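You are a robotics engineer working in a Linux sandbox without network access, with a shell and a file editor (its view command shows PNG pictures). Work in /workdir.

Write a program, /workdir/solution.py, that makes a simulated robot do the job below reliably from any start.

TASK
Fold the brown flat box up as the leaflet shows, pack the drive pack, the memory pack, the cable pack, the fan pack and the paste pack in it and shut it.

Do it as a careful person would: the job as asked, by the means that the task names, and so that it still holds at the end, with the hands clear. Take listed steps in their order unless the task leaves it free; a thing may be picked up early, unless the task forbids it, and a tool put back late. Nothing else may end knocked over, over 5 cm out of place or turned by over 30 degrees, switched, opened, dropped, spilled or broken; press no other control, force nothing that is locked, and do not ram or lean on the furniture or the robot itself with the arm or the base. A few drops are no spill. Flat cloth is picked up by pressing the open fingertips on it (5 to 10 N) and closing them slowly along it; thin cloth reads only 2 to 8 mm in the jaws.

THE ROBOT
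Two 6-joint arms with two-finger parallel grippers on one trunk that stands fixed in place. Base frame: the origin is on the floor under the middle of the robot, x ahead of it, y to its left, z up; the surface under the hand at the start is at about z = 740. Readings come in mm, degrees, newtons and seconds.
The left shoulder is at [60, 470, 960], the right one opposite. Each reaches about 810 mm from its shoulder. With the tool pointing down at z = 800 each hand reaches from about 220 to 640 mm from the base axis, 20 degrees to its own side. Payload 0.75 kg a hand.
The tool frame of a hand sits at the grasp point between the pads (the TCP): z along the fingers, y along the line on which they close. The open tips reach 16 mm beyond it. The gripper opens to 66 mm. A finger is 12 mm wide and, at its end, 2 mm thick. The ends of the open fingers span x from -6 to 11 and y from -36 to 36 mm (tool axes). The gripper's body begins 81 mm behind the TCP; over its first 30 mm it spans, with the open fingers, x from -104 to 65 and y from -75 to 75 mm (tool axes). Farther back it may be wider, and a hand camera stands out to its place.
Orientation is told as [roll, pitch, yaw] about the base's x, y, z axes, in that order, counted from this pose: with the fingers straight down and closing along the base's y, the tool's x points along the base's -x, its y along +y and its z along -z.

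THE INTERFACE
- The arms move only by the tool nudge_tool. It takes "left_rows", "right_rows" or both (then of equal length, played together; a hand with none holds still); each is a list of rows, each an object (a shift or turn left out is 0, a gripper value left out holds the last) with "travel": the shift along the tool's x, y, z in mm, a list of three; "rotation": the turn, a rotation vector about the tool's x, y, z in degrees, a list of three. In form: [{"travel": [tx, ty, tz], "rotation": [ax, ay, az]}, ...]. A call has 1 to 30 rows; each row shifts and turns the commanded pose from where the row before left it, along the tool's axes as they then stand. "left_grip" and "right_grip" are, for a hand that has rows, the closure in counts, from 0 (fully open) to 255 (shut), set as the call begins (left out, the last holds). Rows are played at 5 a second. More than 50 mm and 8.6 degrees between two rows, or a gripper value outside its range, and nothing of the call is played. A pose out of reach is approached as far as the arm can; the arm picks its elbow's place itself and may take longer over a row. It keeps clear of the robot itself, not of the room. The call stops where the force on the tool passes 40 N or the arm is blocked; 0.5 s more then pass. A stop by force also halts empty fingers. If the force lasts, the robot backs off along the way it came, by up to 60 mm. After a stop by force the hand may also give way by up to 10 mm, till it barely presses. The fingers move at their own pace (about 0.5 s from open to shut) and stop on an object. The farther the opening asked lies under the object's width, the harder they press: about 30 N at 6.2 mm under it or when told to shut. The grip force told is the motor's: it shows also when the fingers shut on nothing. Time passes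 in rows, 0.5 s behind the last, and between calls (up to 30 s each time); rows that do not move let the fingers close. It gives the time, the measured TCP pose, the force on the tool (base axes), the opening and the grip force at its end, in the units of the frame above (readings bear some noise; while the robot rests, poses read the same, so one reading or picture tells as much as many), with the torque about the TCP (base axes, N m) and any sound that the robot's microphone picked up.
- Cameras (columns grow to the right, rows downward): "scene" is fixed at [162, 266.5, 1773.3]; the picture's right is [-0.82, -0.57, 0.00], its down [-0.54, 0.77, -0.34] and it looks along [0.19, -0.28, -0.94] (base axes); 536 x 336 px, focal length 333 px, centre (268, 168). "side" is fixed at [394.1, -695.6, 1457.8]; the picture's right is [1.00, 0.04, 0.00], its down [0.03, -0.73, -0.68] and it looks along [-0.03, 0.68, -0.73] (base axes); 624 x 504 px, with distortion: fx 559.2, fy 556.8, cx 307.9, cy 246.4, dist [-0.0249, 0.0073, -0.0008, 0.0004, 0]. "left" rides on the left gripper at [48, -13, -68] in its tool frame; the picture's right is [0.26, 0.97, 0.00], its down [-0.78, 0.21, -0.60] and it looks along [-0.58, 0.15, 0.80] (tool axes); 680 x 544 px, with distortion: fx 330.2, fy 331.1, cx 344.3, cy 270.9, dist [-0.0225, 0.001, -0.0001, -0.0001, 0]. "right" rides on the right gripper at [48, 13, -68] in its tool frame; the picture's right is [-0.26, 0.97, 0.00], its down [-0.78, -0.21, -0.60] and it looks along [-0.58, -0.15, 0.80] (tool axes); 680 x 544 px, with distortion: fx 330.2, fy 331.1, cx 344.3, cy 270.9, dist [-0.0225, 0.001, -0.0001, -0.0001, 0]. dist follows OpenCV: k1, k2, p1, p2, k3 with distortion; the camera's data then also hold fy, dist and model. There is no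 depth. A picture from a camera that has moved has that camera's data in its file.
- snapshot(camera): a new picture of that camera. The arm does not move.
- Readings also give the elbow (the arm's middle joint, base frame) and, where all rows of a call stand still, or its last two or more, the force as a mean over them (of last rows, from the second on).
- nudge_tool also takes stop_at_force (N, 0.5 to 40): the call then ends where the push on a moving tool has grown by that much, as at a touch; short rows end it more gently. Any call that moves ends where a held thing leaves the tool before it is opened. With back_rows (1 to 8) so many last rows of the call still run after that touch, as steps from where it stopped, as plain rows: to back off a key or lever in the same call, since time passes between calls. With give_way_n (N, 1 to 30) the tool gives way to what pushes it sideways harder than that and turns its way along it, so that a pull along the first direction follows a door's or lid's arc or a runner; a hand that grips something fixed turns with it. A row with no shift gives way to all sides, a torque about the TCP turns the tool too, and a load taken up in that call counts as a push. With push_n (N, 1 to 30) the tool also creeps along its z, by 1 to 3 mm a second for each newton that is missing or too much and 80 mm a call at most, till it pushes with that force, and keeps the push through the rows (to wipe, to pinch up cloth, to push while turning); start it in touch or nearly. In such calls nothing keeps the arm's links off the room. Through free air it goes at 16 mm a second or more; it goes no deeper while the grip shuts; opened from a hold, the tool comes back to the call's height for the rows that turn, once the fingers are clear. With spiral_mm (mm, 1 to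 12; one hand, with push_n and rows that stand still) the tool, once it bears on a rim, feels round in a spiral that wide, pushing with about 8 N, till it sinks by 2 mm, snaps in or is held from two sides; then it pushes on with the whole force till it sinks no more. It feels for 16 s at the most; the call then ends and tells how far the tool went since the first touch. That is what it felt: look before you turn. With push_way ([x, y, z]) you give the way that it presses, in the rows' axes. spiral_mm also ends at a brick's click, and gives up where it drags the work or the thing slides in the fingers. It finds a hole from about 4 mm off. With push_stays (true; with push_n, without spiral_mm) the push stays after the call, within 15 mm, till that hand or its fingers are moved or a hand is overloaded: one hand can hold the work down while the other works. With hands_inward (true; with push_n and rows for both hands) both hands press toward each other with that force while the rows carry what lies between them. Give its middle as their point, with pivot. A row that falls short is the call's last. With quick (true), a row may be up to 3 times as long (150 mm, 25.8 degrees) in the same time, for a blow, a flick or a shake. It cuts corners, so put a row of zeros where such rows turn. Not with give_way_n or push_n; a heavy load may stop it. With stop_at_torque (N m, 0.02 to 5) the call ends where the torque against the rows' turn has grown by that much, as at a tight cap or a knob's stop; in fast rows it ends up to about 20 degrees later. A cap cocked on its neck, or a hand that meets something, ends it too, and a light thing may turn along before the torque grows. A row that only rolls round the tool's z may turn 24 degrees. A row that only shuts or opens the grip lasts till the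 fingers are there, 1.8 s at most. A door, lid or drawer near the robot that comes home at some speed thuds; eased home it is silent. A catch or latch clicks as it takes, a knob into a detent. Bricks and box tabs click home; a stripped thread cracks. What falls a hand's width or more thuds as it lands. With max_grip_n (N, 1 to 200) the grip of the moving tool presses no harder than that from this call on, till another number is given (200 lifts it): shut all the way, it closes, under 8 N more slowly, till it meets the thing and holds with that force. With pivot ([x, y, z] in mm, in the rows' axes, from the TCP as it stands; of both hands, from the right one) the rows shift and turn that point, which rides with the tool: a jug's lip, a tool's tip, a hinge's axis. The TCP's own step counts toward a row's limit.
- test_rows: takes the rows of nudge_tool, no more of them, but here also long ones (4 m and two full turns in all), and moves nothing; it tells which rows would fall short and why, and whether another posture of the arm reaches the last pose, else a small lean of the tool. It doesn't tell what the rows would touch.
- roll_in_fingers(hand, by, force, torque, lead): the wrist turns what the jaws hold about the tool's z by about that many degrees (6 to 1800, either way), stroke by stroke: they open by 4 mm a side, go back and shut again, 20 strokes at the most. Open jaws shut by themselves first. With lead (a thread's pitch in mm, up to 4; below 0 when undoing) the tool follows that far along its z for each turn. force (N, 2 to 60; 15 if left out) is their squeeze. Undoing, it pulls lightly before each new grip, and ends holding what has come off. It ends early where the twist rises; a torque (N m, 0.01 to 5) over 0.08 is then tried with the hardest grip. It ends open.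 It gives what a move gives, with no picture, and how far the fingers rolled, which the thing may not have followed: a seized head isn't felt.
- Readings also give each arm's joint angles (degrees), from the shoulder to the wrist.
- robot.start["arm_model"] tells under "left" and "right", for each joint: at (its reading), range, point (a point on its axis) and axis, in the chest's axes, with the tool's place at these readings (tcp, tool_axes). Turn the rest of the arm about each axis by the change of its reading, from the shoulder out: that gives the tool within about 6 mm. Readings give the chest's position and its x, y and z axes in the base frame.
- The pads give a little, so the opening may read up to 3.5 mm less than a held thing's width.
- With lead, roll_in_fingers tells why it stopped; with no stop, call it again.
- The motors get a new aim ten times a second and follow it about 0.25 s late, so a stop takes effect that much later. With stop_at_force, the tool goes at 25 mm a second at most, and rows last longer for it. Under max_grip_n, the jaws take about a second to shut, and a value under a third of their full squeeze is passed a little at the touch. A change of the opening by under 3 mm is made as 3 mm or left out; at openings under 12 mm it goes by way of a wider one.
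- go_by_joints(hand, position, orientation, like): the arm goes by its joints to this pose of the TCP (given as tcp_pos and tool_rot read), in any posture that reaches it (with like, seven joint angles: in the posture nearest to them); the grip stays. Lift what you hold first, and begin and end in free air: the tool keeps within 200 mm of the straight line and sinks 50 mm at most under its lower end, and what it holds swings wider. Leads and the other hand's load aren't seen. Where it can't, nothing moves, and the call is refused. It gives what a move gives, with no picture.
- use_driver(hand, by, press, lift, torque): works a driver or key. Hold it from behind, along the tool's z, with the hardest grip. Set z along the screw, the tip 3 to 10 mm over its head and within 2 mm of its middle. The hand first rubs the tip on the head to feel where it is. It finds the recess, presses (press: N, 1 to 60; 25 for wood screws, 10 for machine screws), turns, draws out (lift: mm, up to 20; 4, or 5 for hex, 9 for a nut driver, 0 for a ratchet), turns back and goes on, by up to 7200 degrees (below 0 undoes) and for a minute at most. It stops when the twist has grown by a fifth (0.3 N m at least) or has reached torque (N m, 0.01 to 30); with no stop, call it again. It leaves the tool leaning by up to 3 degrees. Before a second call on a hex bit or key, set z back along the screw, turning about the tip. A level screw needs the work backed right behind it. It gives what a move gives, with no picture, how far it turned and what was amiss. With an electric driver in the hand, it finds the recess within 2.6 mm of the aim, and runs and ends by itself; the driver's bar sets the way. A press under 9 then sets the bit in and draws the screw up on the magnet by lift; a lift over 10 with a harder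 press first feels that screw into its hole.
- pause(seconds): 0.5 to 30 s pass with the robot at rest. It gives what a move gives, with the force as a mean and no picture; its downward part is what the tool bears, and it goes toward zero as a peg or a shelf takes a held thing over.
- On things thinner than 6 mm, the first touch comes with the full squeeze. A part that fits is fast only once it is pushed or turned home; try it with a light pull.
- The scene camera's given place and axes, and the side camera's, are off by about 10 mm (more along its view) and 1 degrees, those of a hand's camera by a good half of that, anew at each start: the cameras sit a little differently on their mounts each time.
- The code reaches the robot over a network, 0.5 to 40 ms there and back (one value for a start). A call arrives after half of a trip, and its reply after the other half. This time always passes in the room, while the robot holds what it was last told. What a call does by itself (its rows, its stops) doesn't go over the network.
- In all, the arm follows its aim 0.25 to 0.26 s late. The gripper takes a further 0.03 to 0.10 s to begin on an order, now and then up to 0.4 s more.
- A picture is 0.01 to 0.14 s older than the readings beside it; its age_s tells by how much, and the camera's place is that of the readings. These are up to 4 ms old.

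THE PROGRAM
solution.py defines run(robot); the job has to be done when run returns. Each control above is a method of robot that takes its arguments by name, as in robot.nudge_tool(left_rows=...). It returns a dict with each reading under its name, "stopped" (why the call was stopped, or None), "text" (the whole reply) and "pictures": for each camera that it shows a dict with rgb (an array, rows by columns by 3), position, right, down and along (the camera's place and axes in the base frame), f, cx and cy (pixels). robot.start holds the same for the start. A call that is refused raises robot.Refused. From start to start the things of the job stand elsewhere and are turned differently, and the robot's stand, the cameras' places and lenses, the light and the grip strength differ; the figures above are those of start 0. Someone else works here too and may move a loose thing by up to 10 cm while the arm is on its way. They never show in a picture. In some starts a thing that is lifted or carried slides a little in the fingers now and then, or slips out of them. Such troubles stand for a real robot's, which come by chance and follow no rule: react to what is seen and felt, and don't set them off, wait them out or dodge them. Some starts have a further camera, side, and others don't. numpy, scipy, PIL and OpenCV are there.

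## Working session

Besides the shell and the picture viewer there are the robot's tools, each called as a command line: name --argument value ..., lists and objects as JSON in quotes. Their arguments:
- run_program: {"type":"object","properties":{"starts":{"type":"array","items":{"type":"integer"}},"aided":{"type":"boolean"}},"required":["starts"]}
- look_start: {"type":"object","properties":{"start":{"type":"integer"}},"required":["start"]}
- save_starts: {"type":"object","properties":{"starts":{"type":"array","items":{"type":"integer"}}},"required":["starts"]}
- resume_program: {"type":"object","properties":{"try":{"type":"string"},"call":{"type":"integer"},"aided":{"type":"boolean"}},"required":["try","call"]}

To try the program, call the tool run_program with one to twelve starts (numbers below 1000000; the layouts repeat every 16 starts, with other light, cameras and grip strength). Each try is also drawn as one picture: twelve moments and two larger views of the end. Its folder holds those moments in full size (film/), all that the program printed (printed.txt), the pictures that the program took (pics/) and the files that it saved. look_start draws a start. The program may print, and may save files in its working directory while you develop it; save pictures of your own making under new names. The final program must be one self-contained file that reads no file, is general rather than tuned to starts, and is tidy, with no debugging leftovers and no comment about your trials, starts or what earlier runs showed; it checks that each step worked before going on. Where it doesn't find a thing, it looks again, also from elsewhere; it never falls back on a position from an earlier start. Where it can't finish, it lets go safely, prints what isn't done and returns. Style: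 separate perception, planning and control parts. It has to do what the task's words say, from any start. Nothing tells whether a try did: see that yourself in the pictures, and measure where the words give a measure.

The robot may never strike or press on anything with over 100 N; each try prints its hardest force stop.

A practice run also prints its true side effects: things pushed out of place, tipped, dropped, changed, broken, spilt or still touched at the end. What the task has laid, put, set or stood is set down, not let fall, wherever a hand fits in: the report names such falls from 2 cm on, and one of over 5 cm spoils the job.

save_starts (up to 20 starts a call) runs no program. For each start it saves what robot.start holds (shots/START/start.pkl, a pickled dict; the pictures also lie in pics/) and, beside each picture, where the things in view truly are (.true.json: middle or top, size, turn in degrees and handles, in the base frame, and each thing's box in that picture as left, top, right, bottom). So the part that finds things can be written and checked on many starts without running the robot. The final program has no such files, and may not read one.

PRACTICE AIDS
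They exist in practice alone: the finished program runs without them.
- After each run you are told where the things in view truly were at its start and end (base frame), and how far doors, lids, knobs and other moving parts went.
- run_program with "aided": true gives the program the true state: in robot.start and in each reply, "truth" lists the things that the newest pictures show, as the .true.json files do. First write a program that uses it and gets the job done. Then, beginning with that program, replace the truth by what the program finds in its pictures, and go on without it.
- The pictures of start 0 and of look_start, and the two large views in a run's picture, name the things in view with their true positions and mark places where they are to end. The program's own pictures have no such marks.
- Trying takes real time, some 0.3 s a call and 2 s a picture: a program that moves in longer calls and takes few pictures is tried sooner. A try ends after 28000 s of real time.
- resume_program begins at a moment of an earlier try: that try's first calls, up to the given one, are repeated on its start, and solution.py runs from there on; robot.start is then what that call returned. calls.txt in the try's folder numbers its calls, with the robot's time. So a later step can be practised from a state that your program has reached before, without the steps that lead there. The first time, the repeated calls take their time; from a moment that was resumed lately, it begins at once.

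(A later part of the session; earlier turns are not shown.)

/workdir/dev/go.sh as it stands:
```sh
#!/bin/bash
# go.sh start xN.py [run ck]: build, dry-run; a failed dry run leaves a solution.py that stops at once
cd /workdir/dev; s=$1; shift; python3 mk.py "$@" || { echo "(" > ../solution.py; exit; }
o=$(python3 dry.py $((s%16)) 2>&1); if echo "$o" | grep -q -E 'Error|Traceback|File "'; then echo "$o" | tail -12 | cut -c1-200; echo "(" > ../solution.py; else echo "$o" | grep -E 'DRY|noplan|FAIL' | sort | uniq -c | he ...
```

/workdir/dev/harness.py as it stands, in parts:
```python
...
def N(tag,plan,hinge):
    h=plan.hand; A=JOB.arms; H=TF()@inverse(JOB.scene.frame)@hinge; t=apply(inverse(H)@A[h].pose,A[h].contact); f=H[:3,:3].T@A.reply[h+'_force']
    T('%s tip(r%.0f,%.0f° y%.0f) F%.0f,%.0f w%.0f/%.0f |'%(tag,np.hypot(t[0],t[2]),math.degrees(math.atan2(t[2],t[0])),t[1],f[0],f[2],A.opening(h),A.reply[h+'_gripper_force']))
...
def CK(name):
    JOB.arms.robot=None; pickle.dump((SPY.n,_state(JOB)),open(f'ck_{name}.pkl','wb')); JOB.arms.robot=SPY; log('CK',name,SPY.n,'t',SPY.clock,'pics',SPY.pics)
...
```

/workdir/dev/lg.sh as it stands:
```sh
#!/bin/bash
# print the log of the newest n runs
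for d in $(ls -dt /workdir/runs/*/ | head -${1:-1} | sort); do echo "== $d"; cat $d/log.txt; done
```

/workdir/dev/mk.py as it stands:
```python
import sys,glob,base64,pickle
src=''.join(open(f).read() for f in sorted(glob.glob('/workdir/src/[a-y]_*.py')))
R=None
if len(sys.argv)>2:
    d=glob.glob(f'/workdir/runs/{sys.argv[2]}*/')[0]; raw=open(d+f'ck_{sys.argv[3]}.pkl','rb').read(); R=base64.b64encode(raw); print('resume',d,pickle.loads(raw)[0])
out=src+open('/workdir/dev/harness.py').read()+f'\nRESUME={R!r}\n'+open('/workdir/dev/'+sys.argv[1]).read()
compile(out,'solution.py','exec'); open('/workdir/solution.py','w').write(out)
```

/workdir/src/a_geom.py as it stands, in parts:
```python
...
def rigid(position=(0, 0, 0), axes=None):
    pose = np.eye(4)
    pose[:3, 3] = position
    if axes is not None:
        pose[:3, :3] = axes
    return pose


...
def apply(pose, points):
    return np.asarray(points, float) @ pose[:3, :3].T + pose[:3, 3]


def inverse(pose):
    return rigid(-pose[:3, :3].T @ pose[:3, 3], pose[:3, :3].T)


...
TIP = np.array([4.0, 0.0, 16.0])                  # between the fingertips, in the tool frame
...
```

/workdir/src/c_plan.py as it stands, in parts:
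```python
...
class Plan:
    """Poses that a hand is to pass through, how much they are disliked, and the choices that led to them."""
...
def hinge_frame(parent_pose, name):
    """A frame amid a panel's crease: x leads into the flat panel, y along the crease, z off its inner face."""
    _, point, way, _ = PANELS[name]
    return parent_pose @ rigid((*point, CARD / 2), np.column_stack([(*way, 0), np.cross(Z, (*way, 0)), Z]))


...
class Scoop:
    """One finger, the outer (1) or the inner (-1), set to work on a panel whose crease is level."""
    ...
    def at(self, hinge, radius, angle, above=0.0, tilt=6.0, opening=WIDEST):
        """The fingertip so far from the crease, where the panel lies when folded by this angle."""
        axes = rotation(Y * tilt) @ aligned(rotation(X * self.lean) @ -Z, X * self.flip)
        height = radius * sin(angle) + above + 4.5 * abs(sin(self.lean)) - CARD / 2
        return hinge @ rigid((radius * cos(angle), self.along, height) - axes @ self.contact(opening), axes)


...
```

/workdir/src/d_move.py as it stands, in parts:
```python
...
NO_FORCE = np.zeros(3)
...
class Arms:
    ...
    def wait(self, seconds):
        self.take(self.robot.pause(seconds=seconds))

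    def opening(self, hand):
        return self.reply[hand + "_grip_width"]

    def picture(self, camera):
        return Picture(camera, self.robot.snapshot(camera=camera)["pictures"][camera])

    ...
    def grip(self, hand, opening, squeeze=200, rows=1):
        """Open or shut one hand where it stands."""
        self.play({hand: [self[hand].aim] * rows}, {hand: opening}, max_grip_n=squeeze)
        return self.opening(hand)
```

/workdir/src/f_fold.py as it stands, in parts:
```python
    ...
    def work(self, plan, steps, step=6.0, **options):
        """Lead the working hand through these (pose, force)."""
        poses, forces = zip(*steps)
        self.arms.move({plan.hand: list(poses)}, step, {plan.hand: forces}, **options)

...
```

```bash
cd /workdir && cat src/b_see.py; cat dev/pl.py
```

```text
# ============================================================ perception

class Picture:
    """A camera's picture and lens; `given` is the camera's pose as the robot tells it."""

    def __init__(self, name, data):
        self.name = name
        self.rgb = cv2.GaussianBlur(np.asarray(data["rgb"], np.float32), (0, 0), 0.8)
        axes = np.column_stack([data["right"], data["down"], data["along"]])
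        self.given = rigid(data["position"], Rotation.from_matrix(axes).as_matrix())
        self.focal = np.array([data["f"], data.get("fy", data["f"])], float)
        self.centre = np.array([data["cx"], data["cy"]], float)
        self.radial = (0.0, 0.0) if data.get("dist") is None else data["dist"][:2]
        self.size = np.array(self.rgb.shape[1::-1])
        self.warmth = (self.rgb[..., 0] - self.rgb[..., 2]) / (self.rgb.sum(2) + 10)

    def project(self, camera, points):
        """Pixels of points in space; points behind or far beside the camera land outside the picture."""
        seen = (np.asarray(points, float) - camera[:3, 3]) @ camera[:3, :3]
        flat = seen[..., :2] / np.maximum(seen[..., 2:], 1.0)
        square = np.minimum((flat ** 2).sum(-1, keepdims=True), 3.0)
        return flat * (1 + self.radial[0] * square + self.radial[1] * square ** 2) * self.focal + self.centre

    def holds(self, pixels, margin=0):
        return ((pixels >= margin) & (pixels <= self.size - 1 - margin)).all(-1)


def sample(image, pixels, outside=np.nan):
    return map_coordinates(image, [pixels[..., 1], pixels[..., 0]], order=1, cval=outside)


def image_normals(picture, camera, points, tangents, outward):
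    """Pixels of points on edges, and there the edges' outward normals in the picture."""
    pixels = picture.project(camera, points)
    along = picture.project(camera, points + tangents) - pixels
    normals = unit(along[:, ::-1] * [1, -1] + 1e-9)
    way = ((picture.project(camera, points + outward) - pixels) * normals).sum(1)
    return pixels, normals * np.where(way < 0, -1, 1)[:, None]


def find_edges(score, pixels, normals, reach, run=5):
    """How far along each normal the score drops from 1 to 0, nearest such place first; nan for none."""
    steps = np.arange(-reach - run, reach + run + 1)
    profile = sample(score, pixels[:, None] + steps[None, :, None] * normals[:, None])

    def at(offset):
        return profile[:, run + offset:run + offset + 2 * reach]

    with np.errstate(invalid="ignore", divide="ignore"):
        crossing = (at(0) >= 0.5) & (at(1) < 0.5)
        for offset in (run - 1, run):
            crossing &= (at(1 - offset) > 0.62) & (at(offset) < 0.38)
        place = steps[run:run + 2 * reach] + (at(0) - 0.5) / (at(0) - at(1))
    best = np.where(crossing, np.abs(place), np.inf).argmin(1)
    rows = np.arange(len(pixels))
    return np.where(crossing[rows, best], place[rows, best], np.nan)


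def edge_samples(outline, spacing):
    """Points along a polyline, with its direction at each."""
    points, ways = [], []
    for start, end in zip(outline[:-1], outline[1:]):
        length = np.linalg.norm(end - start)
        count = int(length // spacing)
        for share in (np.arange(count) + 0.5) / max(count, 1):
            points.append(start + share * (end - start))
            ways.append((end - start) / length)
    return np.array(points).reshape(-1, 3), np.array(ways).reshape(-1, 3)


# The open fingers' outlines in the right tool's frame, as its camera sees them.
FINGER_OUTLINES = np.array([[[14.0, -44.2, -9.4], [8.6, -33.3, 16.4], [-1.0, -32.6, 15.2], [-14.8, -36.6, -22.0]],
                            [[-14.0, 36.1, -22.0], [-0.6, 32.4, 14.6], [9.2, 32.8, 15.5], [14.4, 43.2, -9.5]]])


def measure_mount(hand, pictures, mount):
    """How a hand's camera really sits on it, from the dark fingers in its pictures: change and covariance."""
    grey = np.percentile([picture.rgb.max(2) for picture in pictures], 65, axis=0)
    dark, light = np.percentile(grey, (12, 70))
    score = np.clip((light - grey) / (light - dark), -0.2, 1.2)
    points, tangents, outward = [], [], []
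    for outline in FINGER_OUTLINES * [1, MIRROR[hand], 1]:
        found, ways = edge_samples(outline, 2.0)
        points.append(found)
        tangents.append(ways)
        outward.append(unit(found - (0.7 * outline[1:3].mean(0) + 0.3 * outline[[0, 3]].mean(0))))
    points, tangents, outward = (np.vstack(part) for part in (points, tangents, outward))
    lens = pictures[0]
    _, normals = image_normals(lens, mount, points, tangents, outward)
    shifts = np.array(list(itertools.product(np.arange(-20, 21, 1.6), repeat=3)))
    pixels = lens.project(mount, points - (shifts @ mount[:3, :3].T)[:, None])
    contrast = sample(score, pixels - 5 * normals, 0.5) - sample(score, pixels + 5 * normals, 0.5)
    change = np.r_[shifts[contrast.mean(1).argmax()], 0, 0, 0]
    spread = np.array([10, 10, 10, 0.45, 0.45, 0.45])
    for reach in (10, 5, 4):
        pixels, normals = image_normals(lens, nudged(mount, change), points, tangents, outward)
        offsets = find_edges(score, pixels, normals, reach, run=4)
        good = np.isfinite(offsets)
        if good.sum() < 20:
            return np.zeros(6), np.diag(spread ** 2)

        def misses(values):
            moved = lens.project(nudged(mount, values), points) - pixels
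            return np.r_[((moved * normals).sum(1) - offsets)[good] / 1.5, values / spread]

        result = least_squares(misses, change, loss="soft_l1")
        change = result.x
    return change, np.linalg.inv(result.jac.T @ result.jac) + np.diag([0.4, 0.4, 0.4, 0, 0, 0]) ** 2


def panel_samples(name):
    corners = SLABS[name][:len(SLABS[name]) // 2]
    return edge_samples(np.vstack([corners, corners[:1]]), 6.0)


def panel_surface(name):
    """Points all over a panel."""
    outline = SLABS[name][:len(SLABS[name]) // 2, :2].astype(np.float32)
    low, high = outline.min(0), outline.max(0)
    inside = [(u, v, 0) for u in np.arange(low[0] + 7, high[0], 14) for v in np.arange(low[1] + 7, high[1], 14)
              if cv2.pointPolygonTest(outline, (float(u), float(v)), False) > 0]
    return np.vstack([panel_samples(name)[0], np.reshape(inside, (-1, 3))]) + Z * CARD / 2


EDGES = {name: panel_samples(name) for name in PANELS}
SURFACE = {name: panel_surface(name) for name in PANELS}


def draw_solids(picture, camera, solids, shrink=1):
    """A mask of convex solids, each given by its corners."""
    mask = np.zeros(picture.size[::-1] // shrink, np.uint8)
    for corners in solids:
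        depth = (corners - camera[:3, 3]) @ camera[:3, 2] - 15.0
        if depth.min() < 0:
            front, behind = np.nonzero(depth > 0)[0], np.nonzero(depth <= 0)[0]
            cuts = [corners[i] + (corners[j] - corners[i]) * depth[i] / (depth[i] - depth[j])
                    for i in front for j in behind]
            corners = np.array([*corners[front], *cuts])
        if len(corners):
            pixels = np.clip((picture.project(camera, corners) + 0.5) / shrink - 0.5, -3e4, 3e4)
            cv2.fillConvexPoly(mask, cv2.convexHull(np.round(pixels * 8).astype(np.int32)), 1, shift=3)
    return mask


class Scene:
    """What is known of the arms' and cameras' errors, the box's place and its creases, as one Gaussian."""

    JOINTS = {"left": slice(0, 6), "right": slice(6, 12)}
    CAMERA = {"left": slice(12, 18), "right": slice(18, 24), "scene": slice(24, 30)}
    PLACE = slice(30, 33)
    ANGLE = {name: 33 + i for i, name in enumerate(CREASES)}
    JITTER = slice(33 + len(CREASES), 39 + len(CREASES))          # of the camera, in one picture

    def __init__(self, start):
        self.mean = np.zeros(self.JITTER.stop)
        spread = np.full(self.JITTER.stop, 0.02)
        self.mount = {}
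        for hand in HANDS:
            self.mount[hand] = inverse(read_pose(start, hand)) @ Picture(hand, start["pictures"][hand]).given
            spread[self.JOINTS[hand]] = [1.0, 0.7, 0.7, 2.5, 2.0, 1.5]
            spread[self.CAMERA[hand]] = [8, 8, 8, 0.5, 0.5, 0.5]
        spread[self.CAMERA["scene"]] = [10, 10, 18, 1, 1, 1]
        self.covariance = np.diag(spread ** 2)
        self.tones = {}

    # ---- what is believed

    @property
    def place(self):
        return self.mean[self.PLACE].copy()

    @property
    def frame(self):
        return box_frame(*self.place)

    @property
    def angles(self):
        return {name: self.mean[index] for name, index in self.ANGLE.items()}

    @property
    def panels(self):
        return fold(self.frame, self.angles)

    def solids(self, frame=None, angles=None):
        poses = fold(self.frame if frame is None else frame, {**self.angles, **(angles or {})})
        return [apply(poses[name], SLABS[name]) for name in PANELS]

    def obstacles(self, without=()):
        return np.zeros((0, 3))

    def joint_errors(self, hand):
        return self.mean[self.JOINTS[hand]]

    def true_joints(self, picture):
        return solve(picture.name, picture.given @ inverse(self.mount[picture.name])) + self.joint_errors(picture.name)

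    def camera(self, picture):
        """Where the camera really stood."""
        pose = picture.given
        if picture.name in HANDS:
            pose = forward(picture.name, self.true_joints(picture))[0] @ self.mount[picture.name]
        return nudged(pose, self.mean[self.CAMERA[picture.name]] + self.mean[self.JITTER])

    def assume(self, part, mean, covariance):
        """Forget what was known of this part of the state."""
        index = np.atleast_1d(np.arange(len(self.mean))[part])
        self.mean[index] = mean
        self.covariance[index, :] = 0
        self.covariance[:, index] = 0
        self.covariance[np.ix_(index, index)] = covariance

    def expect_place(self, place=None, shift=8.0, swing=3.0):
        self.assume(self.PLACE, self.place if place is None else place, np.diag([shift, shift, swing]) ** 2)

    def expect_angle(self, name, angle, spread=4.0):
        self.assume(self.ANGLE[name], angle, spread ** 2)

    # ---- telling card from table

    def learn_tones(self, pictures):
        """Note how warm table and card look to a camera, from where the box is believed to lie."""
        card, table = [], []
        for picture in pictures:
            mask = draw_solids(picture, self.camera(picture), self.solids())
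            lit = picture.rgb.max(2) > 0.5 * np.percentile(picture.rgb.max(2), 70)
            around = cv2.dilate(mask, np.ones((picture.size[0] // 8,) * 2, np.uint8)) > mask
            card.append(picture.warmth[(mask > 0) & lit])
            table.append(picture.warmth[around & lit])
        card, table = np.median(np.concatenate(card)), np.concatenate(table)
        self.tones[pictures[0].name] = np.median(table[table < np.percentile(table, 10) + 0.06]), card

    def cardness(self, picture):
        """1 on card, 0 on the table and nan where the picture is too dark to tell."""
        table, card = self.tones[picture.name]
        brightness = picture.rgb.max(2)
        score = (picture.warmth - table) / (card - table)
        return np.where(brightness > 0.3 * np.percentile(brightness, 75), score, np.nan)

    def votes(self, picture, shrink):
        score = np.nan_to_num(self.cardness(picture), nan=0.5)
        votes = (np.abs(score - 1) < 0.3).astype(np.float32) - (score < 0.3)
        return cv2.resize(votes, tuple(picture.size // shrink), interpolation=cv2.INTER_AREA)

    # ---- searching

    def search_blank(self, picture):
        """Find the flat blank anywhere on the table in the scene camera's picture."""
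        cell = 4.0
        grid = np.stack(np.meshgrid(np.arange(-150, 1000, cell), np.arange(-750, 750, cell), [TABLE]), -1)[:, :, 0]
        pixels = picture.project(self.camera(picture), grid)
        warmth, brightness = sample(picture.warmth, pixels), sample(picture.rgb.max(2), pixels)
        middle = (np.abs(grid[..., 0] - 440) < 140) & (np.abs(grid[..., 1]) < 500) & np.isfinite(warmth)
        lit = np.nan_to_num(brightness) > 0.4 * np.median(brightness[middle])
        table, card = np.percentile(warmth[middle & lit], (20, 80))
        score = np.where(lit, (warmth - table) / (card - table), 0.5)
        votes = (np.abs(score - 1) < 0.3).astype(np.float32) - (score < 0.3)
        best = (-np.inf,)
        for yaw in range(0, 360, 3):
            template = np.zeros((201, 201), np.uint8)
            for corners in self.solids(box_frame(0, 0, yaw)):
                cv2.fillConvexPoly(template, cv2.convexHull(np.round(corners[:, :2] / cell + 100).astype(np.int32)), 1)
            rim = cv2.dilate(template, np.ones((11, 11), np.uint8)) - template
            match = cv2.filter2D(votes, -1, template.astype(np.float32) - rim, borderType=cv2.BORDER_CONSTANT)
            at = np.unravel_index(match.argmax(), match.shape)
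            best = max(best, (match[at] / (template.sum() + rim.sum()), *grid[at][:2], yaw))
        if best[0] < 0.35:
            return False
        self.expect_place(best[1:], 25.0, 4.0)
        self.learn_tones([picture])
        return True

    def agreement(self, pictures, choices):
        """For each choice of (place, angles): how well its outline fits the card seen in the pictures."""
        totals = np.zeros(len(choices))
        for picture in pictures:
            shrink = 1 if picture.name == "scene" else 4
            votes, camera = self.votes(picture, shrink), self.camera(picture)
            for i, (place, angles) in enumerate(choices):
                mask = draw_solids(picture, camera, self.solids(box_frame(*place), angles), shrink)
                totals[i] += votes[mask > 0].sum()
        return totals

    # ---- fitting

    def outline(self, picture, camera):
        """The points on the box's outline in this picture: panel numbers, points, pixels and normals."""
        poses, parts = self.panels, []
        for number, name in enumerate(PANELS):
            points, tangents = EDGES[name]
            outward = np.cross(tangents, Z)
            view = apply(inverse(poses[name]), camera[:3, 3]) - points
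            upper = ((view * outward).sum(1) > 0) != (view[:, 2] > 0)
            axes = poses[name][:3, :3].T
            bulge = outward + np.where(upper, 1, -1)[:, None] * Z
            parts.append((np.full(len(points), number), apply(poses[name], points + upper[:, None] * CARD * Z),
                          tangents @ axes, bulge @ axes))
        numbers, points, tangents, outward = (np.concatenate(part) for part in zip(*parts))
        pixels, normals = image_normals(picture, camera, points, tangents, outward)
        depth = (points - camera[:3, 3]) @ camera[:3, 2]
        keep = picture.holds(pixels, 6) & (depth > 40)
        mask = draw_solids(picture, camera, self.solids()).astype(np.float32)
        gap = np.clip(4 * picture.focal[0] / np.maximum(depth, 40), 2.5, 12)[:, None]
        keep &= sample(mask, pixels + gap * normals, 0) + sample(mask, pixels + 2.5 * normals, 0) < 0.5
        return numbers[keep], points[keep], pixels[keep], normals[keep], depth[keep]

    def sensitivity(self, picture, camera, numbers, points, pixels, normals):
        """How far each outline point moves along its normal for a unit change in each part of the state."""
        slope = np.column_stack([((picture.project(camera, points + 0.1 * axis) - pixels) * normals).sum(1) * 10
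                                 for axis in (X, Y, Z)])

        def swing(axis, about):
            return np.radians((np.cross(axis, points - about) * slope).sum(1))

        rows = np.zeros((len(points), len(self.mean)))
        own = np.column_stack([slope @ camera[:3, :3]] + [swing(axis, camera[:3, 3]) for axis in camera[:3, :3].T])
        rows[:, self.CAMERA[picture.name]] = rows[:, self.JITTER] = -own
        if picture.name in HANDS:
            _, axes, centres = forward(picture.name, self.true_joints(picture))
            rows[:, self.JOINTS[picture.name]] = -np.column_stack([swing(*joint) for joint in zip(axes, centres)])
        rows[:, self.PLACE] = np.column_stack([slope[:, :2], swing(Z, self.frame[:3, 3])])
        poses = self.panels
        for number, name in enumerate(PANELS):
            while name != "floor":
                point, axis = crease_line(name)
                moved = swing(poses[name][:3, :3] @ axis, apply(poses[name], point))
                rows[numbers == number, self.ANGLE[name]] = moved[numbers == number]
                name = PANELS[name][0]
        return rows

    def fit(self, picture):
        """Bring the belief in line with the box's outline in a picture; tells how many points fit and don't."""
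        jitter = [0.3] * 3 + [0.02] * 3 if picture.name == "scene" else [0.6] * 3 + [0.15] * 3
        self.assume(self.JITTER, 0, np.diag(jitter) ** 2)
        score, run = self.cardness(picture), 3 if picture.name == "scene" else 5
        prior, weight = self.mean.copy(), np.linalg.inv(self.covariance)
        doubt, information, fitting = None, weight, np.zeros(0, bool)
        for _ in range(9):
            camera = self.camera(picture)
            numbers, points, pixels, normals, depth = self.outline(picture, camera)
            if len(points) < 8:
                break
            rows = self.sensitivity(picture, camera, numbers, points, pixels, normals)
            noise = np.hypot(0.5, 0.7 * picture.focal[0] / depth)
            if doubt is None:
                doubt = np.percentile(np.sqrt(((rows @ self.covariance) * rows).sum(1)), 90)
            offsets = find_edges(score, pixels, normals, int(np.clip(3 * doubt, 4, 60)), run)
            found = np.isfinite(offsets)
            rows, offsets, noise = rows[found], offsets[found], noise[found]
            width, step = np.maximum(noise, 0.5 * doubt), np.zeros(len(prior))
            for _ in range(4):
                trust = 0.4 / width ** 2 / (1 + ((offsets - rows @ step) / (1.5 * width)) ** 2)
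                information = weight + (rows.T * trust) @ rows
                step = np.linalg.solve(information, (rows.T * trust) @ offsets + weight @ (prior - self.mean))
            self.mean += step
            fitting = np.abs(offsets - rows @ step) < 2 * noise
            doubt *= 0.55
        good, bad = int(fitting.sum()), int((~fitting).sum())
        if good < 15 or bad > 0.6 * good:
            self.mean = prior
            return 0, bad
        self.covariance = np.linalg.inv(information)
        self.mean[self.JITTER] = 0
        return good, bad
import sys,pickle,glob,os
os.chdir('/tmp'); exec(''.join(open(f).read() for f in sorted(glob.glob('/workdir/src/[a-y]_*.py'))))
np.set_printoptions(precision=0,suppress=True,linewidth=200)
st=pickle.load(open('/workdir/shots/5/start.pkl','rb')); sc=Scene(st)
import json,time
def truth(k):
    D={}
    for f in glob.glob(f'/workdir/shots/{k}/pics/*.true.json'):
        d=json.load(open(f)); d=d if isinstance(d,list) else [v for v in d.values() if isinstance(v,list)][0]
        D.update({x['name']:x for x in d})
    return D
def why(space,hand,pose,opening=66):
    j=solve(hand,pose)
    if j is None: return 'far'
    own=balls(hand,pose,j,opening); m={'jnt%d'%np.minimum(j-JOINT_RANGE[0],JOINT_RANGE[1]-j).argmin():2*min((j-JOINT_RANGE[0]).min(),(JOINT_RANGE[1]-j).min()),'str':.8*(j[2]-STRETCHED),
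      'tab':3*((own[FINGERS:,2]-own[FINGERS:,3]).min()-TABLE-4),'stand':(np.maximum(own[:,0]-PLATFORM_X,own[:,2]-PLATFORM_Z)-own[:,3]).min()-16}
    if space.things is not None: d=space.things.query(own[:,:3])[0]-own[:,3]; m['thing%d'%d.argmin()]=2*(d.min()-3)
    k=min(m,key=m.get); return '%s %.0f'%(k,m[k])
def show(p,space=None):
    if p is None: print(None); return
    space=space or Space(sc)
    for q in (p,getattr(p,'hold',None)):
        if q is not None: print(' ',q.hand,'room %.0f pen %.0f'%(q.room,q.penalty),vars(q.scoop) if hasattr(q,'scoop') else '','lean %.0f'%math.degrees(math.acos(-q.poses[0][2,2])),[why(space,q.hand,x,q.opening) for x in q.poses])
def loadck(run,name):
    d=glob.glob(f'/workdir/runs/{run}*/')[0]; n,s=pickle.load(open(d+f'ck_{name}.pkl','rb')); vars(sc).update(s['scene']); return d
def pic(f):
    d=json.load(open(f[:-4]+'.json')); d['rgb']=cv2.imread(f)[...,::-1]; return Picture(os.path.basename(f)[:-4].split('_')[1],d)
def rect(p,frame,u,v,z,k=6,grid=10):
    U,V=np.meshgrid(np.arange(*u,1/k),np.arange(v[1],v[0],-1/k)); px=p.project(sc.camera(p),apply(frame,np.stack([U,V,np.full(U.shape,z)],-1))).astype(np.float32)
    im=cv2.remap(p.rgb[...,::-1].copy(),px[...,0],px[...,1],cv2.INTER_CUBIC); im=(255*(np.clip(im,0,255)/255)**.6).astype(np.uint8)
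    for a in range(int(np.ceil(u[0]/grid))*grid,int(u[1]),grid): x=int((a-u[0])*k); cv2.line(im,(x,0),(x,8),(0,255,255)); cv2.putText(im,str(a),(x-10,20),0,.35,(0,255,255))
    for a in range(int(np.ceil(v[0]/grid))*grid,int(v[1]),grid): y=int((v[1]-a)*k); cv2.line(im,(0,y),(8,y),(0,255,255)); cv2.putText(im,str(a),(10,y+4),0,.35,(0,255,255))
    return im
```

```bash
cd /workdir && ls runs/034_start1 && cat runs/034_start1/log.txt | cut -c1-220 | tail -22; cat runs/035_start1/log.txt | cut -c1-220 | tail; cat runs/036_start1/log.txt | cut -c1-220 | tail -12
```

```text
calls.txt
ck_rolled.pkl
ck_shut.pkl
film
film.png
log.txt
pics
printed.txt
solution.py
      est held [414.  -32.5   0.1] front=-1 back=2 lid=-2 side+=80 front ear+=77 back ear+=69 wing+=-2 side-=79 front ear-=84 back ear-=84 wing-=1
[171] held (414, -34, 742, -1, 0) bwall=2 -bear=84 -fear=84 -wing=1 -side=86 +fear=77
[172] lifted tip(r129,3° y34) F1,4 w0/26 | (412, -37, 766, -1, 11) bwall=3 -bear=84 -fear=84 -wing=1 -side=75 +fear=77
[174] under tip(r106,4° y31) F6,3 w0/26 | (415, -32, 766, 1, 12) bwall=3 fwall=1 -bear=84 -fear=84 -wing=1 -side=75 +fear=77
[176] down tip(r99,20° y32) F5,-5 w0/26 | (415, -28, 742, 1, 0) bwall=4 fwall=17 innerwall=9 -bear=84 -fear=84 -wing=1 -side=88 +fear=77 walltop=10
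[177] up tip(r97,43° y31) F3,-5 w0/26 | (416, -28, 742, 1, 0) bwall=4 fwall=36 innerwall=10 -bear=84 -fear=84 -wing=1 -side=88 +fear=77 walltop=11
[178] up tip(r90,68° y23) F2,-6 w0/26 | (416, -28, 742, 1, 0) bwall=4 fwall=63 innerwall=7 -bear=84 -fear=87 -side=88 +fear=81 +side=76 walltop=8
[179] up tip(r89,88° y23) F6,2 w0/26 | (416, -28, 741, 1, 0) bwall=4 fwall=83 innerwall=6 -bear=84 -fear=89 -side=87 +fear=87 +side=75 walltop=7
[180] roll tip(r34,114° y22) F7,5 w25/0 | (416, -28, 741, 1, 0) bwall=4 fwall=91 innerwall=12 -bear=84 -fear=90 -side=87 +fear=93 +side=75 walltop=14
[181] roll tip(r36,146° y18) F3,9 w50/2 | (418, -25, 741, 3, 0) bwall=4 fwall=91 innerwall=14 -bear=84 -fear=93 -side=87 +fear=100 +side=77 walltop=43
[182] roll tip(r37,-179° y18) F0,9 w51/3 | (418, -26, 741, 3, 0) bwall=4 fwall=90 innerwall=15 -bear=84 -fear=90 -side=88 +fear=106 +side=86 walltop=75
  !! 183 ['stopped in row 3 (right hand): the held thing left the tool; the commanded pose is now the measured one']
[183] roll tip(r34,-168° y18) F-2,2 w38/2 | (418, -26, 741, 2, 0) bwall=3 fwall=90 innerwall=14 -bear=84 -fear=92 -side=89 +fear=101 +side=91 walltop=88
[184] roll tip(r27,-152° y20) F4,11 w32/0 | (421, -23, 741, 4, 0) bwall=3 fwall=90 innerwall=27 -bear=84 -fear=92 -side=90 +fear=90 +side=90 walltop=96
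[185] low tip(r16,164° y18) F6,4 w29/1 | (418, -29, 741, 1, 0) bwall=3 fwall=90 innerwall=62 -bear=84 -fear=90 -side=90 +fear=90 +side=90 walltop=96
[186] shut tip(r9,135° y18) F-11,-7 w8/28 | (418, -30, 744, 1, 1) bwall=3 fwall=90 innerwall=110 -bear=84 -fear=90 -side=88 +fear=90 +side=88 walltop=70
[187] shut tip(r9,134° y18) F-9,-7 w8/29 | (418, -30, 744, 1, 1) bwall=3 fwall=90 innerwall=110 -bear=84 -fear=90 -side=88 +fear=90 +side=88 walltop=70
CK shut 187 t 273.5 pics 4
[188] open tip(r11,147° y19) F2,-0 w34/1 | (416, -31, 742, 0, 0) bwall=4 fwall=89 innerwall=93 -bear=84 -fear=90 -side=88 +fear=90 +side=88 walltop=69
      est after [422.1 -62.1   1.6] front=89 ridge=90 inner=90 back=2 lid=-2 side+=87 front ear+=90 back ear+=69 wing+=-2 side-=90 front ear-=87 back ear-=84 wing-=1
[194] done (420, -35, 741, 1, 0) bwall=2 fwall=51 innerwall=59 -bear=84 -fear=84 -side=81 +fear=81 +side=82 walltop=51
CK rolled 194 t 279.5 pics 6
[188] down8 w8.2/28 F[-0.  2. -3.] (417, -31, 743, 0, 1) bwall=3 fwall=90 innerwall=110 -bear=84 -fear=90 -side=88 +fear=90 +side=88 walltop=71
[189] down20 w8.2/29 F[0. 2. 6.] (416, -32, 742, 0, 0) bwall=4 fwall=90 innerwall=109 -bear=84 -fear=90 -side=88 +fear=90 +side=88 walltop=71
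[191] sq20 w8.4/20 F[-2.  0.  7.] (415, -32, 742, 0, 0) bwall=4 fwall=90 innerwall=109 -bear=84 -fear=90 -side=88 +fear=90 +side=88 walltop=71
[192] sq14 w8.6/14 F[-3.  0.  6.] (415, -32, 742, 0, 0) bwall=4 fwall=90 innerwall=109 -bear=84 -fear=90 -side=88 +fear=90 +side=88 walltop=71
[193] sq9 w8.7/10 F[-3. -1.  7.] (415, -32, 742, 0, 0) bwall=3 fwall=90 innerwall=109 -bear=84 -fear=90 -side=88 +fear=90 +side=88 walltop=71
[194] sq5 w8.9/7 F[5. 7. 8.] (415, -32, 742, 0, 0) bwall=3 fwall=90 innerwall=106 -bear=84 -fear=90 -side=88 +fear=90 +side=88 walltop=74
[195] w14 w13.9/0 F[-3. -1.  1.] (416, -31, 742, 1, 0) bwall=3 fwall=90 innerwall=105 -bear=84 -fear=90 -side=88 +fear=90 +side=88 walltop=74
[196] w20 w19.9/0 F[-0.  0. -1.] (416, -31, 743, 1, 1) bwall=3 fwall=90 innerwall=105 -bear=84 -fear=90 -side=88 +fear=90 +side=88 walltop=74
CK up 192 t 278.4 pics 1
20.0
[197] press4 w49.9/0 F[-5. -5. 11.] (417, -30, 742, 1, 0) bwall=4 fwall=54 innerwall=63 -bear=84 -wing=1 -side=87 +bear=68 +side=84 walltop=50
      r tip [ 17.8 -77.3  61. ] err [-2.   2.4  4. ] rot [0.3 0.1 0.2] F [-5 -5 11] w 49.9 0.3
[198] press9 w49.9/1 F[-5. -4. 14.] (417, -30, 742, 1, 0) bwall=4 fwall=53 innerwall=66 -bear=84 -wing=1 -side=87 +bear=68 +side=87 walltop=50
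      r tip [ 17.4 -77.1  57.9] err [-2.5  2.6  0.9] rot [0.2 0.3 0.3] F [-5 -4 14] w 49.9 0.6
[199] press15 w49.9/0 F[-2. -2. 18.] (417, -30, 742, 1, 0) bwall=4 fwall=54 innerwall=67 -bear=84 -wing=1 -side=88 +bear=68 +side=88 walltop=50
      r tip [ 17.2 -76.7  57.5] err [-2.6  3.   0.5] rot [0.3 0.3 0.3] F [-2 -2 18] w 49.9 0.3
[200] press21 w49.9/0 F[ 0.  0. 23.] (417, -30, 742, 1, 0) bwall=4 fwall=54 innerwall=68 -bear=84 -wing=1 -side=88 +bear=68 +side=88 walltop=50
      r tip [ 17.5 -76.3  57.1] err [-2.4  3.3  0.1] rot [0.4 0.2 0.3] F [ 0  0 23] w 49.9 0.1
[201] off w49.9/0 F[ 1.  1. -5.] (417, -31, 742, 1, 0) bwall=4 fwall=51 innerwall=62 -bear=84 -wing=1 -side=87 +bear=68 +side=84 walltop=50
CK off 201 t 288.8 pics 1
```

```bash
cd /workdir && cat > dev/x12.py <<'EOF'
def main(j):
    scene,arms=j.scene,j.arms; hand='right'; hinge=hinge_frame(scene.frame,'front')
    g=inverse(hinge)@arms[hand].goal; along=apply(g,TIP)[1]; flip=1 if g[0,1]>0 else -1
    scoop=Scoop(along,0,flip,-1); plan=Plan(hand,[],scoop=scoop)
    def astride(inward, height): return scoop.at(hinge @ rigid(X * -inward), height, 90, 0, 0, 0)
    j.work(plan, [(astride(9, 4), -Z * 9)], 4.0, openings={hand: 28}); N('low',plan,hinge)
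    j.work(plan, [(astride(7, 11), NO_FORCE)], 4.0); N('up',plan,hinge)
    j.work(plan, [(astride(5, 12), Z*3)], 4.0, openings={hand: 0}); arms.grip(hand,0,rows=2); N('shut',plan,hinge)
    if arms.opening(hand)>10.5:
        j.work(plan, [(astride(5, 13), Z*9)], 4.0); N('pull',plan,hinge)
    j.work(plan, [(astride(5, 11), NO_FORCE)], 4.0, max_grip_n=13); N('eased',plan,hinge)
    for f in (10,16,22):
        j.work(plan, [(astride(5, 6), -Z*f)], 2.0); N('drag%d'%f,plan,hinge)
    j.work(plan, [(astride(5, 6), NO_FORCE)], 2.0); N('rel',plan,hinge)
    arms.grip(hand,30); N('open',plan,hinge); CK('opened')
    j.work(plan, [(astride(5, 20), NO_FORCE)], 8.0); N('up',plan,hinge)
    arms.wait(10); N('waited',plan,hinge)
EOF
dev/go.sh 1 x12.py 037 astride
```

```text
resume /workdir/runs/037_start1/ 187
built
```

resume_program --try "037_start1" --call 187 --aided true

```text
start 1: the program ran to its end; ended at 293 s after 12 calls; force stops 0; side effects: flat box left side is still touched; picture: runs/038_start1/film.png
truly, at the start (base frame, mm): brown flat box middle [411.0, -69.0, 741.0], turned -12.0 degrees; drive pack middle [428.0, 339.0, 748.0], turned -74.0 degrees; brown flat box inside top [412.0, -67.0, 743.0], turned -12.0 degrees; memory pack middle [293.0, 329.0, 748.0], turned -3.0 degrees; cable pack middle [481.0, -332.0, 749.0], turned -141.0 degrees; fan pack middle [430.0, -488.0, 749.0], turned 110.0 degrees; paste pack middle [575.0, 380.0, 749.0], turned -101.0 degrees; brown flat box front wall middle [388.0, -180.0, 741.0], turned to -0.0 degrees (shut 90.0, open 0.0); brown flat box wall top middle [381.0, -209.0, 741.0], turned to -0.0 degrees (shut 90.0, open 0.0); brown flat box inner wall middle [375.0, -238.0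, 741.0], turned to -0.0 degrees (shut 90.0, open 0.0); brown flat box left front ear middle [263.0, -153.0, 741.0], turned to -0.0 degrees (shut 90.0, open 0.0); brown flat box left lid wing middle [343.0, 175.0, 741.0], turned to 0.0 degrees (shut 90.0, open 0.0); brown flat box right front ear middle [513.0, -206.0, 741.0], turned to -0.0 degrees (shut 90.0, open 0.0); brown flat box left side middle [286.0, -42.0, 741.0], turned to 0.0 degrees (shut 90.0, open 0.0); brown flat box left back ear middle [309.0, 68.0, 741.0], turned to 0.0 degrees (shut 90.0, open 0.0); brown flat box right side middle [537.0, -96.0, 741.0], turned to 0.0 degrees (shut 90.0, open 0.0)
truly, at the end (base frame, mm): brown flat box middle [419.0, -30.0, 744.0], turned 1.0 degrees; drive pack middle [426.0, 344.0, 748.0], turned -81.0 degrees; brown flat box inside top [419.0, -28.0, 745.0], turned 1.0 degrees; memory pack middle [293.0, 329.0, 748.0], turned -3.0 degrees; cable pack middle [481.0, -332.0, 749.0], turned -141.0 degrees; fan pack middle [430.0, -488.0, 749.0], turned 110.0 degrees; paste pack middle [575.0, 380.0, 749.0], turned -101.0 degrees; brown flat box front wall middle [420.0, -117.0, 770.0], turned to 89.6 degrees (shut 90.0, open 0.0); brown flat box inner wall middle [420.0, -110.0, 772.0], turned to 102.3 degrees (shut 90.0, open 0.0); brown flat box wall top middle [420.0, -113.0, 797.0], turned to 76.7 degrees (shut 90.0, open 0.0); brown flat box left back ear middle [344.0, 55.0, 770.0], turned to 84.1 degrees (shut 90.0, open 0.0); brown flat box right front ear middle [493.0, -112.0, 772.0], turned to 89.6 degrees (shut 90.0, open 0.0); brown flat box left side middle [316.0, -32.0, 769.0], turned to 88.5 degrees (shut 90.0, open 0.0); brown flat box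 left front ear middle [347.0, -115.0, 769.0], turned to 89.9 degrees (shut 90.0, open 0.0); brown flat box right side middle [521.0, -28.0, 772.0], turned to 88.6 degrees (shut 90.0, open 0.0); brown flat box back wall middle [417.0, 83.0, 746.0], turned to 3.4 degrees (shut 90.0, open 0.0)
truly, parts that move: brown flat box front wall turns from 90 (shut) to 0 (open) degrees: -0 at the start, -0 to 90.6 on the way, 89.6 at the end; brown flat box wall top turns from 90 (shut) to 0 (open) degrees: -0 at the start, -0 to 93.4 on the way, 76.7 at the end; brown flat box inner wall turns from 90 (shut) to 0 (open) degrees: -0 at the start, -0 to 109.4 on the way, 102.3 at the end; brown flat box left front ear turns from 90 (shut) to 0 (open) degrees: -0 at the start, -0 to 93 on the way, 89.9 at the end; brown flat box left lid wing turns from 90 (shut) to 0 (open) degrees: 0 at the start, 0 to 1.4 on the way, 1.4 at the end; brown flat box right front ear turns from 90 (shut) to 0 (open) degrees: -0 at the start, -0 to 104.4 on the way, 89.6 at the end; brown flat box left side turns from 90 (shut) to 0 (open) degrees: 0 at the start, 0 to 90.1 on the way, 88.5 at the end; brown flat box left back ear turns from 90 (shut) to 0 (open) degrees: 0 at the start, 0 to 84.1 on the way, 84.1 at the end
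```

```bash
cd /workdir && dev/lg.sh | cut -c1-250
```

```text
== /workdir/runs/038_start1/
[188] low tip(r15,157° y19) F5,4 w28/1 | (419, -30, 741, 1, 0) bwall=3 fwall=89 innerwall=68 -bear=84 -fear=90 -side=89 +fear=90 +side=90 walltop=93
[189] up tip(r20,136° y19) F-12,-5 w28/2 | (417, -33, 747, 0, 3) bwall=3 fwall=89 innerwall=65 -bear=84 -fear=90 -side=90 +fear=90 +side=90 walltop=93
[191] shut tip(r20,110° y18) F-6,-7 w8/31 | (420, -30, 749, 2, 4) bwall=4 fwall=90 innerwall=109 -bear=84 -fear=90 -side=90 +fear=90 +side=88 walltop=71
[192] eased tip(r19,110° y20) F-7,-0 w9/14 | (419, -30, 748, 1, 3) bwall=4 fwall=90 innerwall=109 -bear=84 -fear=90 -side=90 +fear=90 +side=88 walltop=71
[193] drag10 tip(r10,126° y20) F-3,13 w9/15 | (418, -31, 742, 0, 0) bwall=4 fwall=90 innerwall=108 -bear=84 -fear=90 -side=88 +fear=90 +side=88 walltop=72
[194] drag16 tip(r10,127° y20) F-0,18 w9/14 | (418, -31, 742, 0, 0) bwall=4 fwall=90 innerwall=107 -bear=84 -fear=90 -side=88 +fear=90 +side=88 walltop=73
[195] drag22 tip(r9,129° y20) F-2,23 w9/15 | (418, -31, 742, 0, 0) bwall=4 fwall=90 innerwall=104 -bear=84 -fear=90 -side=88 +fear=90 +side=89 walltop=76
[196] rel tip(r9,134° y20) F2,1 w9/14 | (418, -32, 742, 0, 0) bwall=4 fwall=90 innerwall=104 -bear=84 -fear=90 -side=89 +fear=90 +side=89 walltop=77
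[197] open tip(r8,121° y17) F3,-1 w30/0 | (419, -30, 743, 1, 1) bwall=4 fwall=90 innerwall=102 -bear=84 -fear=90 -side=88 +fear=90 +side=89 walltop=77
CK opened 197 t 282.0 pics 0
[198] up tip(r24,96° y21) F-0,-4 w30/0 | (419, -30, 743, 1, 1) bwall=3 fwall=90 innerwall=102 -bear=84 -fear=90 -side=88 +fear=90 +side=89 walltop=77
[199] waited tip(r24,96° y20) F0,-5 w30/0 | (419, -30, 744, 1, 1) bwall=3 fwall=90 innerwall=102 -bear=84 -fear=90 -side=88 +fear=90 +side=89 walltop=77
```

```bash
cd /workdir && cat > dev/x13.py <<'EOF'
def main(j):
    scene,arms=j.scene,j.arms; hand='right'; hinge=hinge_frame(scene.frame,'front')
    g=inverse(hinge)@arms[hand].goal; along=apply(g,TIP)[1]; flip=1 if g[0,1]>0 else -1
    scoop=Scoop(along,0,flip,-1); plan=Plan(hand,[],scoop=scoop)
    def astride(inward, height): return scoop.at(hinge @ rigid(X * -inward), height, 90, 0, 0, 0)
    j.work(plan, [(astride(5, 22), NO_FORCE)], 8.0); N('up',plan,hinge)
    arms.grip(hand,0,squeeze=12,rows=2); N('shut',plan,hinge)
    for f in (10,16,22,26):
        j.work(plan, [(astride(5, 18), -Z*f)], 2.0); N('drag%d'%f,plan,hinge)
    j.work(plan, [(astride(5, 12), NO_FORCE)], 2.0); N('rel',plan,hinge)
    arms.grip(hand,30); N('open',plan,hinge)
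    j.work(plan, [(astride(5, 70), NO_FORCE)], 12.0); N('up',plan,hinge)
    arms.grip(hand,0); CK('above')
    for f in (5,10,16,22,26):
        j.work(plan, [(astride(5, 56), -Z*f)], 2.0); N('press%d'%f,plan,hinge)
    j.work(plan, [(astride(5, 70), NO_FORCE)], 12.0); N('up',plan,hinge)
    arms.picture(hand)
EOF
dev/go.sh 1 x13.py 038 opened
```

```text
resume /workdir/runs/038_start1/ 197
built
```

resume_program --try "038_start1" --call 197 --aided true

```text
start 1: the program ran to its end; ended at 299 s after 17 calls; force stops 0; side effects: flat box left side is still touched; picture: runs/039_start1/film.png
truly, at the start (base frame, mm): brown flat box middle [411.0, -69.0, 741.0], turned -12.0 degrees; drive pack middle [428.0, 339.0, 748.0], turned -74.0 degrees; brown flat box inside top [412.0, -67.0, 743.0], turned -12.0 degrees; memory pack middle [293.0, 329.0, 748.0], turned -3.0 degrees; cable pack middle [481.0, -332.0, 749.0], turned -141.0 degrees; fan pack middle [430.0, -488.0, 749.0], turned 110.0 degrees; paste pack middle [575.0, 380.0, 749.0], turned -101.0 degrees; brown flat box front wall middle [388.0, -180.0, 741.0], turned to -0.0 degrees (shut 90.0, open 0.0); brown flat box wall top middle [381.0, -209.0, 741.0], turned to -0.0 degrees (shut 90.0, open 0.0); brown flat box inner wall middle [375.0, -238.0, 741.0], turned to -0.0 degrees (shut 90.0, open 0.0); brown flat box left front ear middle [263.0, -153.0, 741.0], turned to -0.0 degrees (shut 90.0, open 0.0); brown flat box left lid wing middle [343.0, 175.0, 741.0], turned to 0.0 degrees (shut 90.0, open 0.0); brown flat box right front ear middle [513.0, -206.0, 741.0], turned to -0.0 degrees (shut 90.0, open 0.0); brown flat box left side middle [286.0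, -42.0, 741.0], turned to 0.0 degrees (shut 90.0, open 0.0); brown flat box left back ear middle [309.0, 68.0, 741.0], turned to 0.0 degrees (shut 90.0, open 0.0); brown flat box right side middle [537.0, -96.0, 741.0], turned to 0.0 degrees (shut 90.0, open 0.0)
truly, at the end (base frame, mm): brown flat box middle [419.0, -30.0, 743.0], turned 1.0 degrees; drive pack middle [426.0, 344.0, 748.0], turned -81.0 degrees; brown flat box inside top [419.0, -28.0, 744.0], turned 1.0 degrees; memory pack middle [293.0, 329.0, 748.0], turned -3.0 degrees; cable pack middle [481.0, -332.0, 749.0], turned -141.0 degrees; fan pack middle [430.0, -488.0, 749.0], turned 110.0 degrees; paste pack middle [575.0, 380.0, 749.0], turned -101.0 degrees; brown flat box left back ear middle [344.0, 55.0, 770.0], turned to 84.1 degrees (shut 90.0, open 0.0); brown flat box wall top middle [420.0, -114.0, 796.0], turned to 79.5 degrees (shut 90.0, open 0.0); brown flat box left side middle [317.0, -32.0, 769.0], turned to 88.5 degrees (shut 90.0, open 0.0); brown flat box inner wall middle [420.0, -110.0, 771.0], turned to 99.6 degrees (shut 90.0, open 0.0); brown flat box front wall middle [420.0, -117.0, 769.0], turned to 89.6 degrees (shut 90.0, open 0.0); brown flat box back wall middle [417.0, 83.0, 745.0], turned to 3.6 degrees (shut 90.0, open 0.0); brown flat box right side middle [521.0, -28.0, 771.0], turned to 88.7 degrees (shut 90.0, open 0.0); brown flat box left lid wing middle [297.0, 192.0, 751.0], turned to 1.3 degrees (shut 90.0, open 0.0); brown flat box right back ear middle [492.0, 66.0, 771.0], turned to 67.6 degrees (shut 90.0, open 0.0)
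truly, parts that move: brown flat box front wall turns from 90 (shut) to 0 (open) degrees: -0 at the start, -0 to 89.9 on the way, 89.6 at the end; brown flat box wall top turns from 90 (shut) to 0 (open) degrees: -0 at the start, -0 to 93.4 on the way, 79.5 at the end; brown flat box inner wall turns from 90 (shut) to 0 (open) degrees: -0 at the start, -0 to 109.4 on the way, 99.6 at the end; brown flat box left front ear turns from 90 (shut) to 0 (open) degrees: -0 at the start, -0 to -0 on the way, -0 at the end; brown flat box left lid wing turns from 90 (shut) to 0 (open) degrees: 0 at the start, 0 to 1.4 on the way, 1.3 at the end; brown flat box right front ear turns from 90 (shut) to 0 (open) degrees: -0 at the start, -0 to -0 on the way, -0 at the end; brown flat box left side turns from 90 (shut) to 0 (open) degrees: 0 at the start, 0 to 90.1 on the way, 88.5 at the end; brown flat box left back ear turns from 90 (shut) to 0 (open) degrees: 0 at the start, 0 to 84.1 on the way, 84.1 at the end
```

```bash
cd /workdir && dev/lg.sh | cut -c1-250
```

```text
== /workdir/runs/039_start1/
[198] up tip(r27,96° y21) F-0,-6 w30/0 | (419, -30, 743, 1, 1) bwall=3 fwall=90 innerwall=102 -bear=84 -wing=1 -side=88 +bear=68 +side=89 walltop=77
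[199] shut tip(r28,102° y22) F-2,0 w9/19 | (418, -31, 743, 1, 1) bwall=3 fwall=90 innerwall=103 -bear=84 -wing=1 -side=88 +bear=68 +side=89 walltop=77
[200] drag10 tip(r26,104° y22) F0,17 w9/19 | (418, -31, 742, 1, 0) bwall=4 fwall=90 innerwall=103 -bear=84 -wing=1 -side=88 +bear=68 +side=89 walltop=77
[201] drag16 tip(r26,104° y22) F1,20 w9/19 | (418, -31, 742, 1, 0) bwall=4 fwall=90 innerwall=102 -bear=84 -wing=1 -side=88 +bear=68 +side=89 walltop=78
[202] drag22 tip(r26,104° y22) F3,26 w9/19 | (418, -31, 742, 1, 0) bwall=4 fwall=90 innerwall=101 -bear=84 -wing=1 -side=88 +bear=68 +side=89 walltop=80
  !! 203 ['heard: click, click']
[203] drag26 tip(r25,104° y22) F-0,28 w9/19 | (418, -31, 742, 1, 0) bwall=4 fwall=90 innerwall=100 -bear=84 -wing=1 -side=88 +bear=68 +side=89 walltop=80
[204] rel tip(r25,105° y22) F4,16 w9/19 | (418, -31, 742, 1, 0) bwall=4 fwall=90 innerwall=100 -bear=84 -wing=1 -side=88 +bear=68 +side=89 walltop=80
[205] open tip(r25,104° y22) F-5,-1 w30/0 | (419, -30, 743, 1, 1) bwall=4 fwall=90 innerwall=100 -bear=84 -wing=1 -side=88 +bear=68 +side=89 walltop=80
[206] up tip(r77,94° y23) F-0,-4 w30/0 | (419, -30, 743, 1, 1) bwall=3 fwall=90 innerwall=100 -bear=84 -wing=1 -side=88 +bear=68 +side=89 walltop=80
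CK above 207 t 293.5 pics 0
[208] press5 tip(r56,92° y19) F-2,4 w0/25 | (419, -30, 744, 1, 1) bwall=3 fwall=90 innerwall=100 -bear=84 -wing=1 -side=88 +bear=68 +side=89 walltop=80
[209] press10 tip(r52,91° y18) F-1,7 w0/26 | (419, -30, 742, 1, 0) bwall=4 fwall=90 innerwall=100 -bear=84 -wing=1 -side=88 +bear=68 +side=89 walltop=80
[210] press16 tip(r52,91° y18) F-1,13 w0/25 | (419, -30, 742, 1, 0) bwall=4 fwall=90 innerwall=100 -bear=84 -wing=1 -side=88 +bear=68 +side=89 walltop=80
[211] press22 tip(r52,91° y18) F-2,19 w0/26 | (419, -30, 742, 1, 0) bwall=4 fwall=90 innerwall=100 -bear=84 -wing=1 -side=88 +bear=68 +side=89 walltop=80
[212] press26 tip(r52,91° y19) F-6,26 w0/26 | (418, -30, 742, 1, 0) bwall=4 fwall=90 innerwall=100 -bear=84 -wing=1 -side=88 +bear=68 +side=89 walltop=80
[213] up tip(r78,94° y23) F1,-5 w0/26 | (419, -30, 743, 1, 1) bwall=4 fwall=90 innerwall=100 -bear=84 -wing=1 -side=88 +bear=68 +side=89 walltop=80
```

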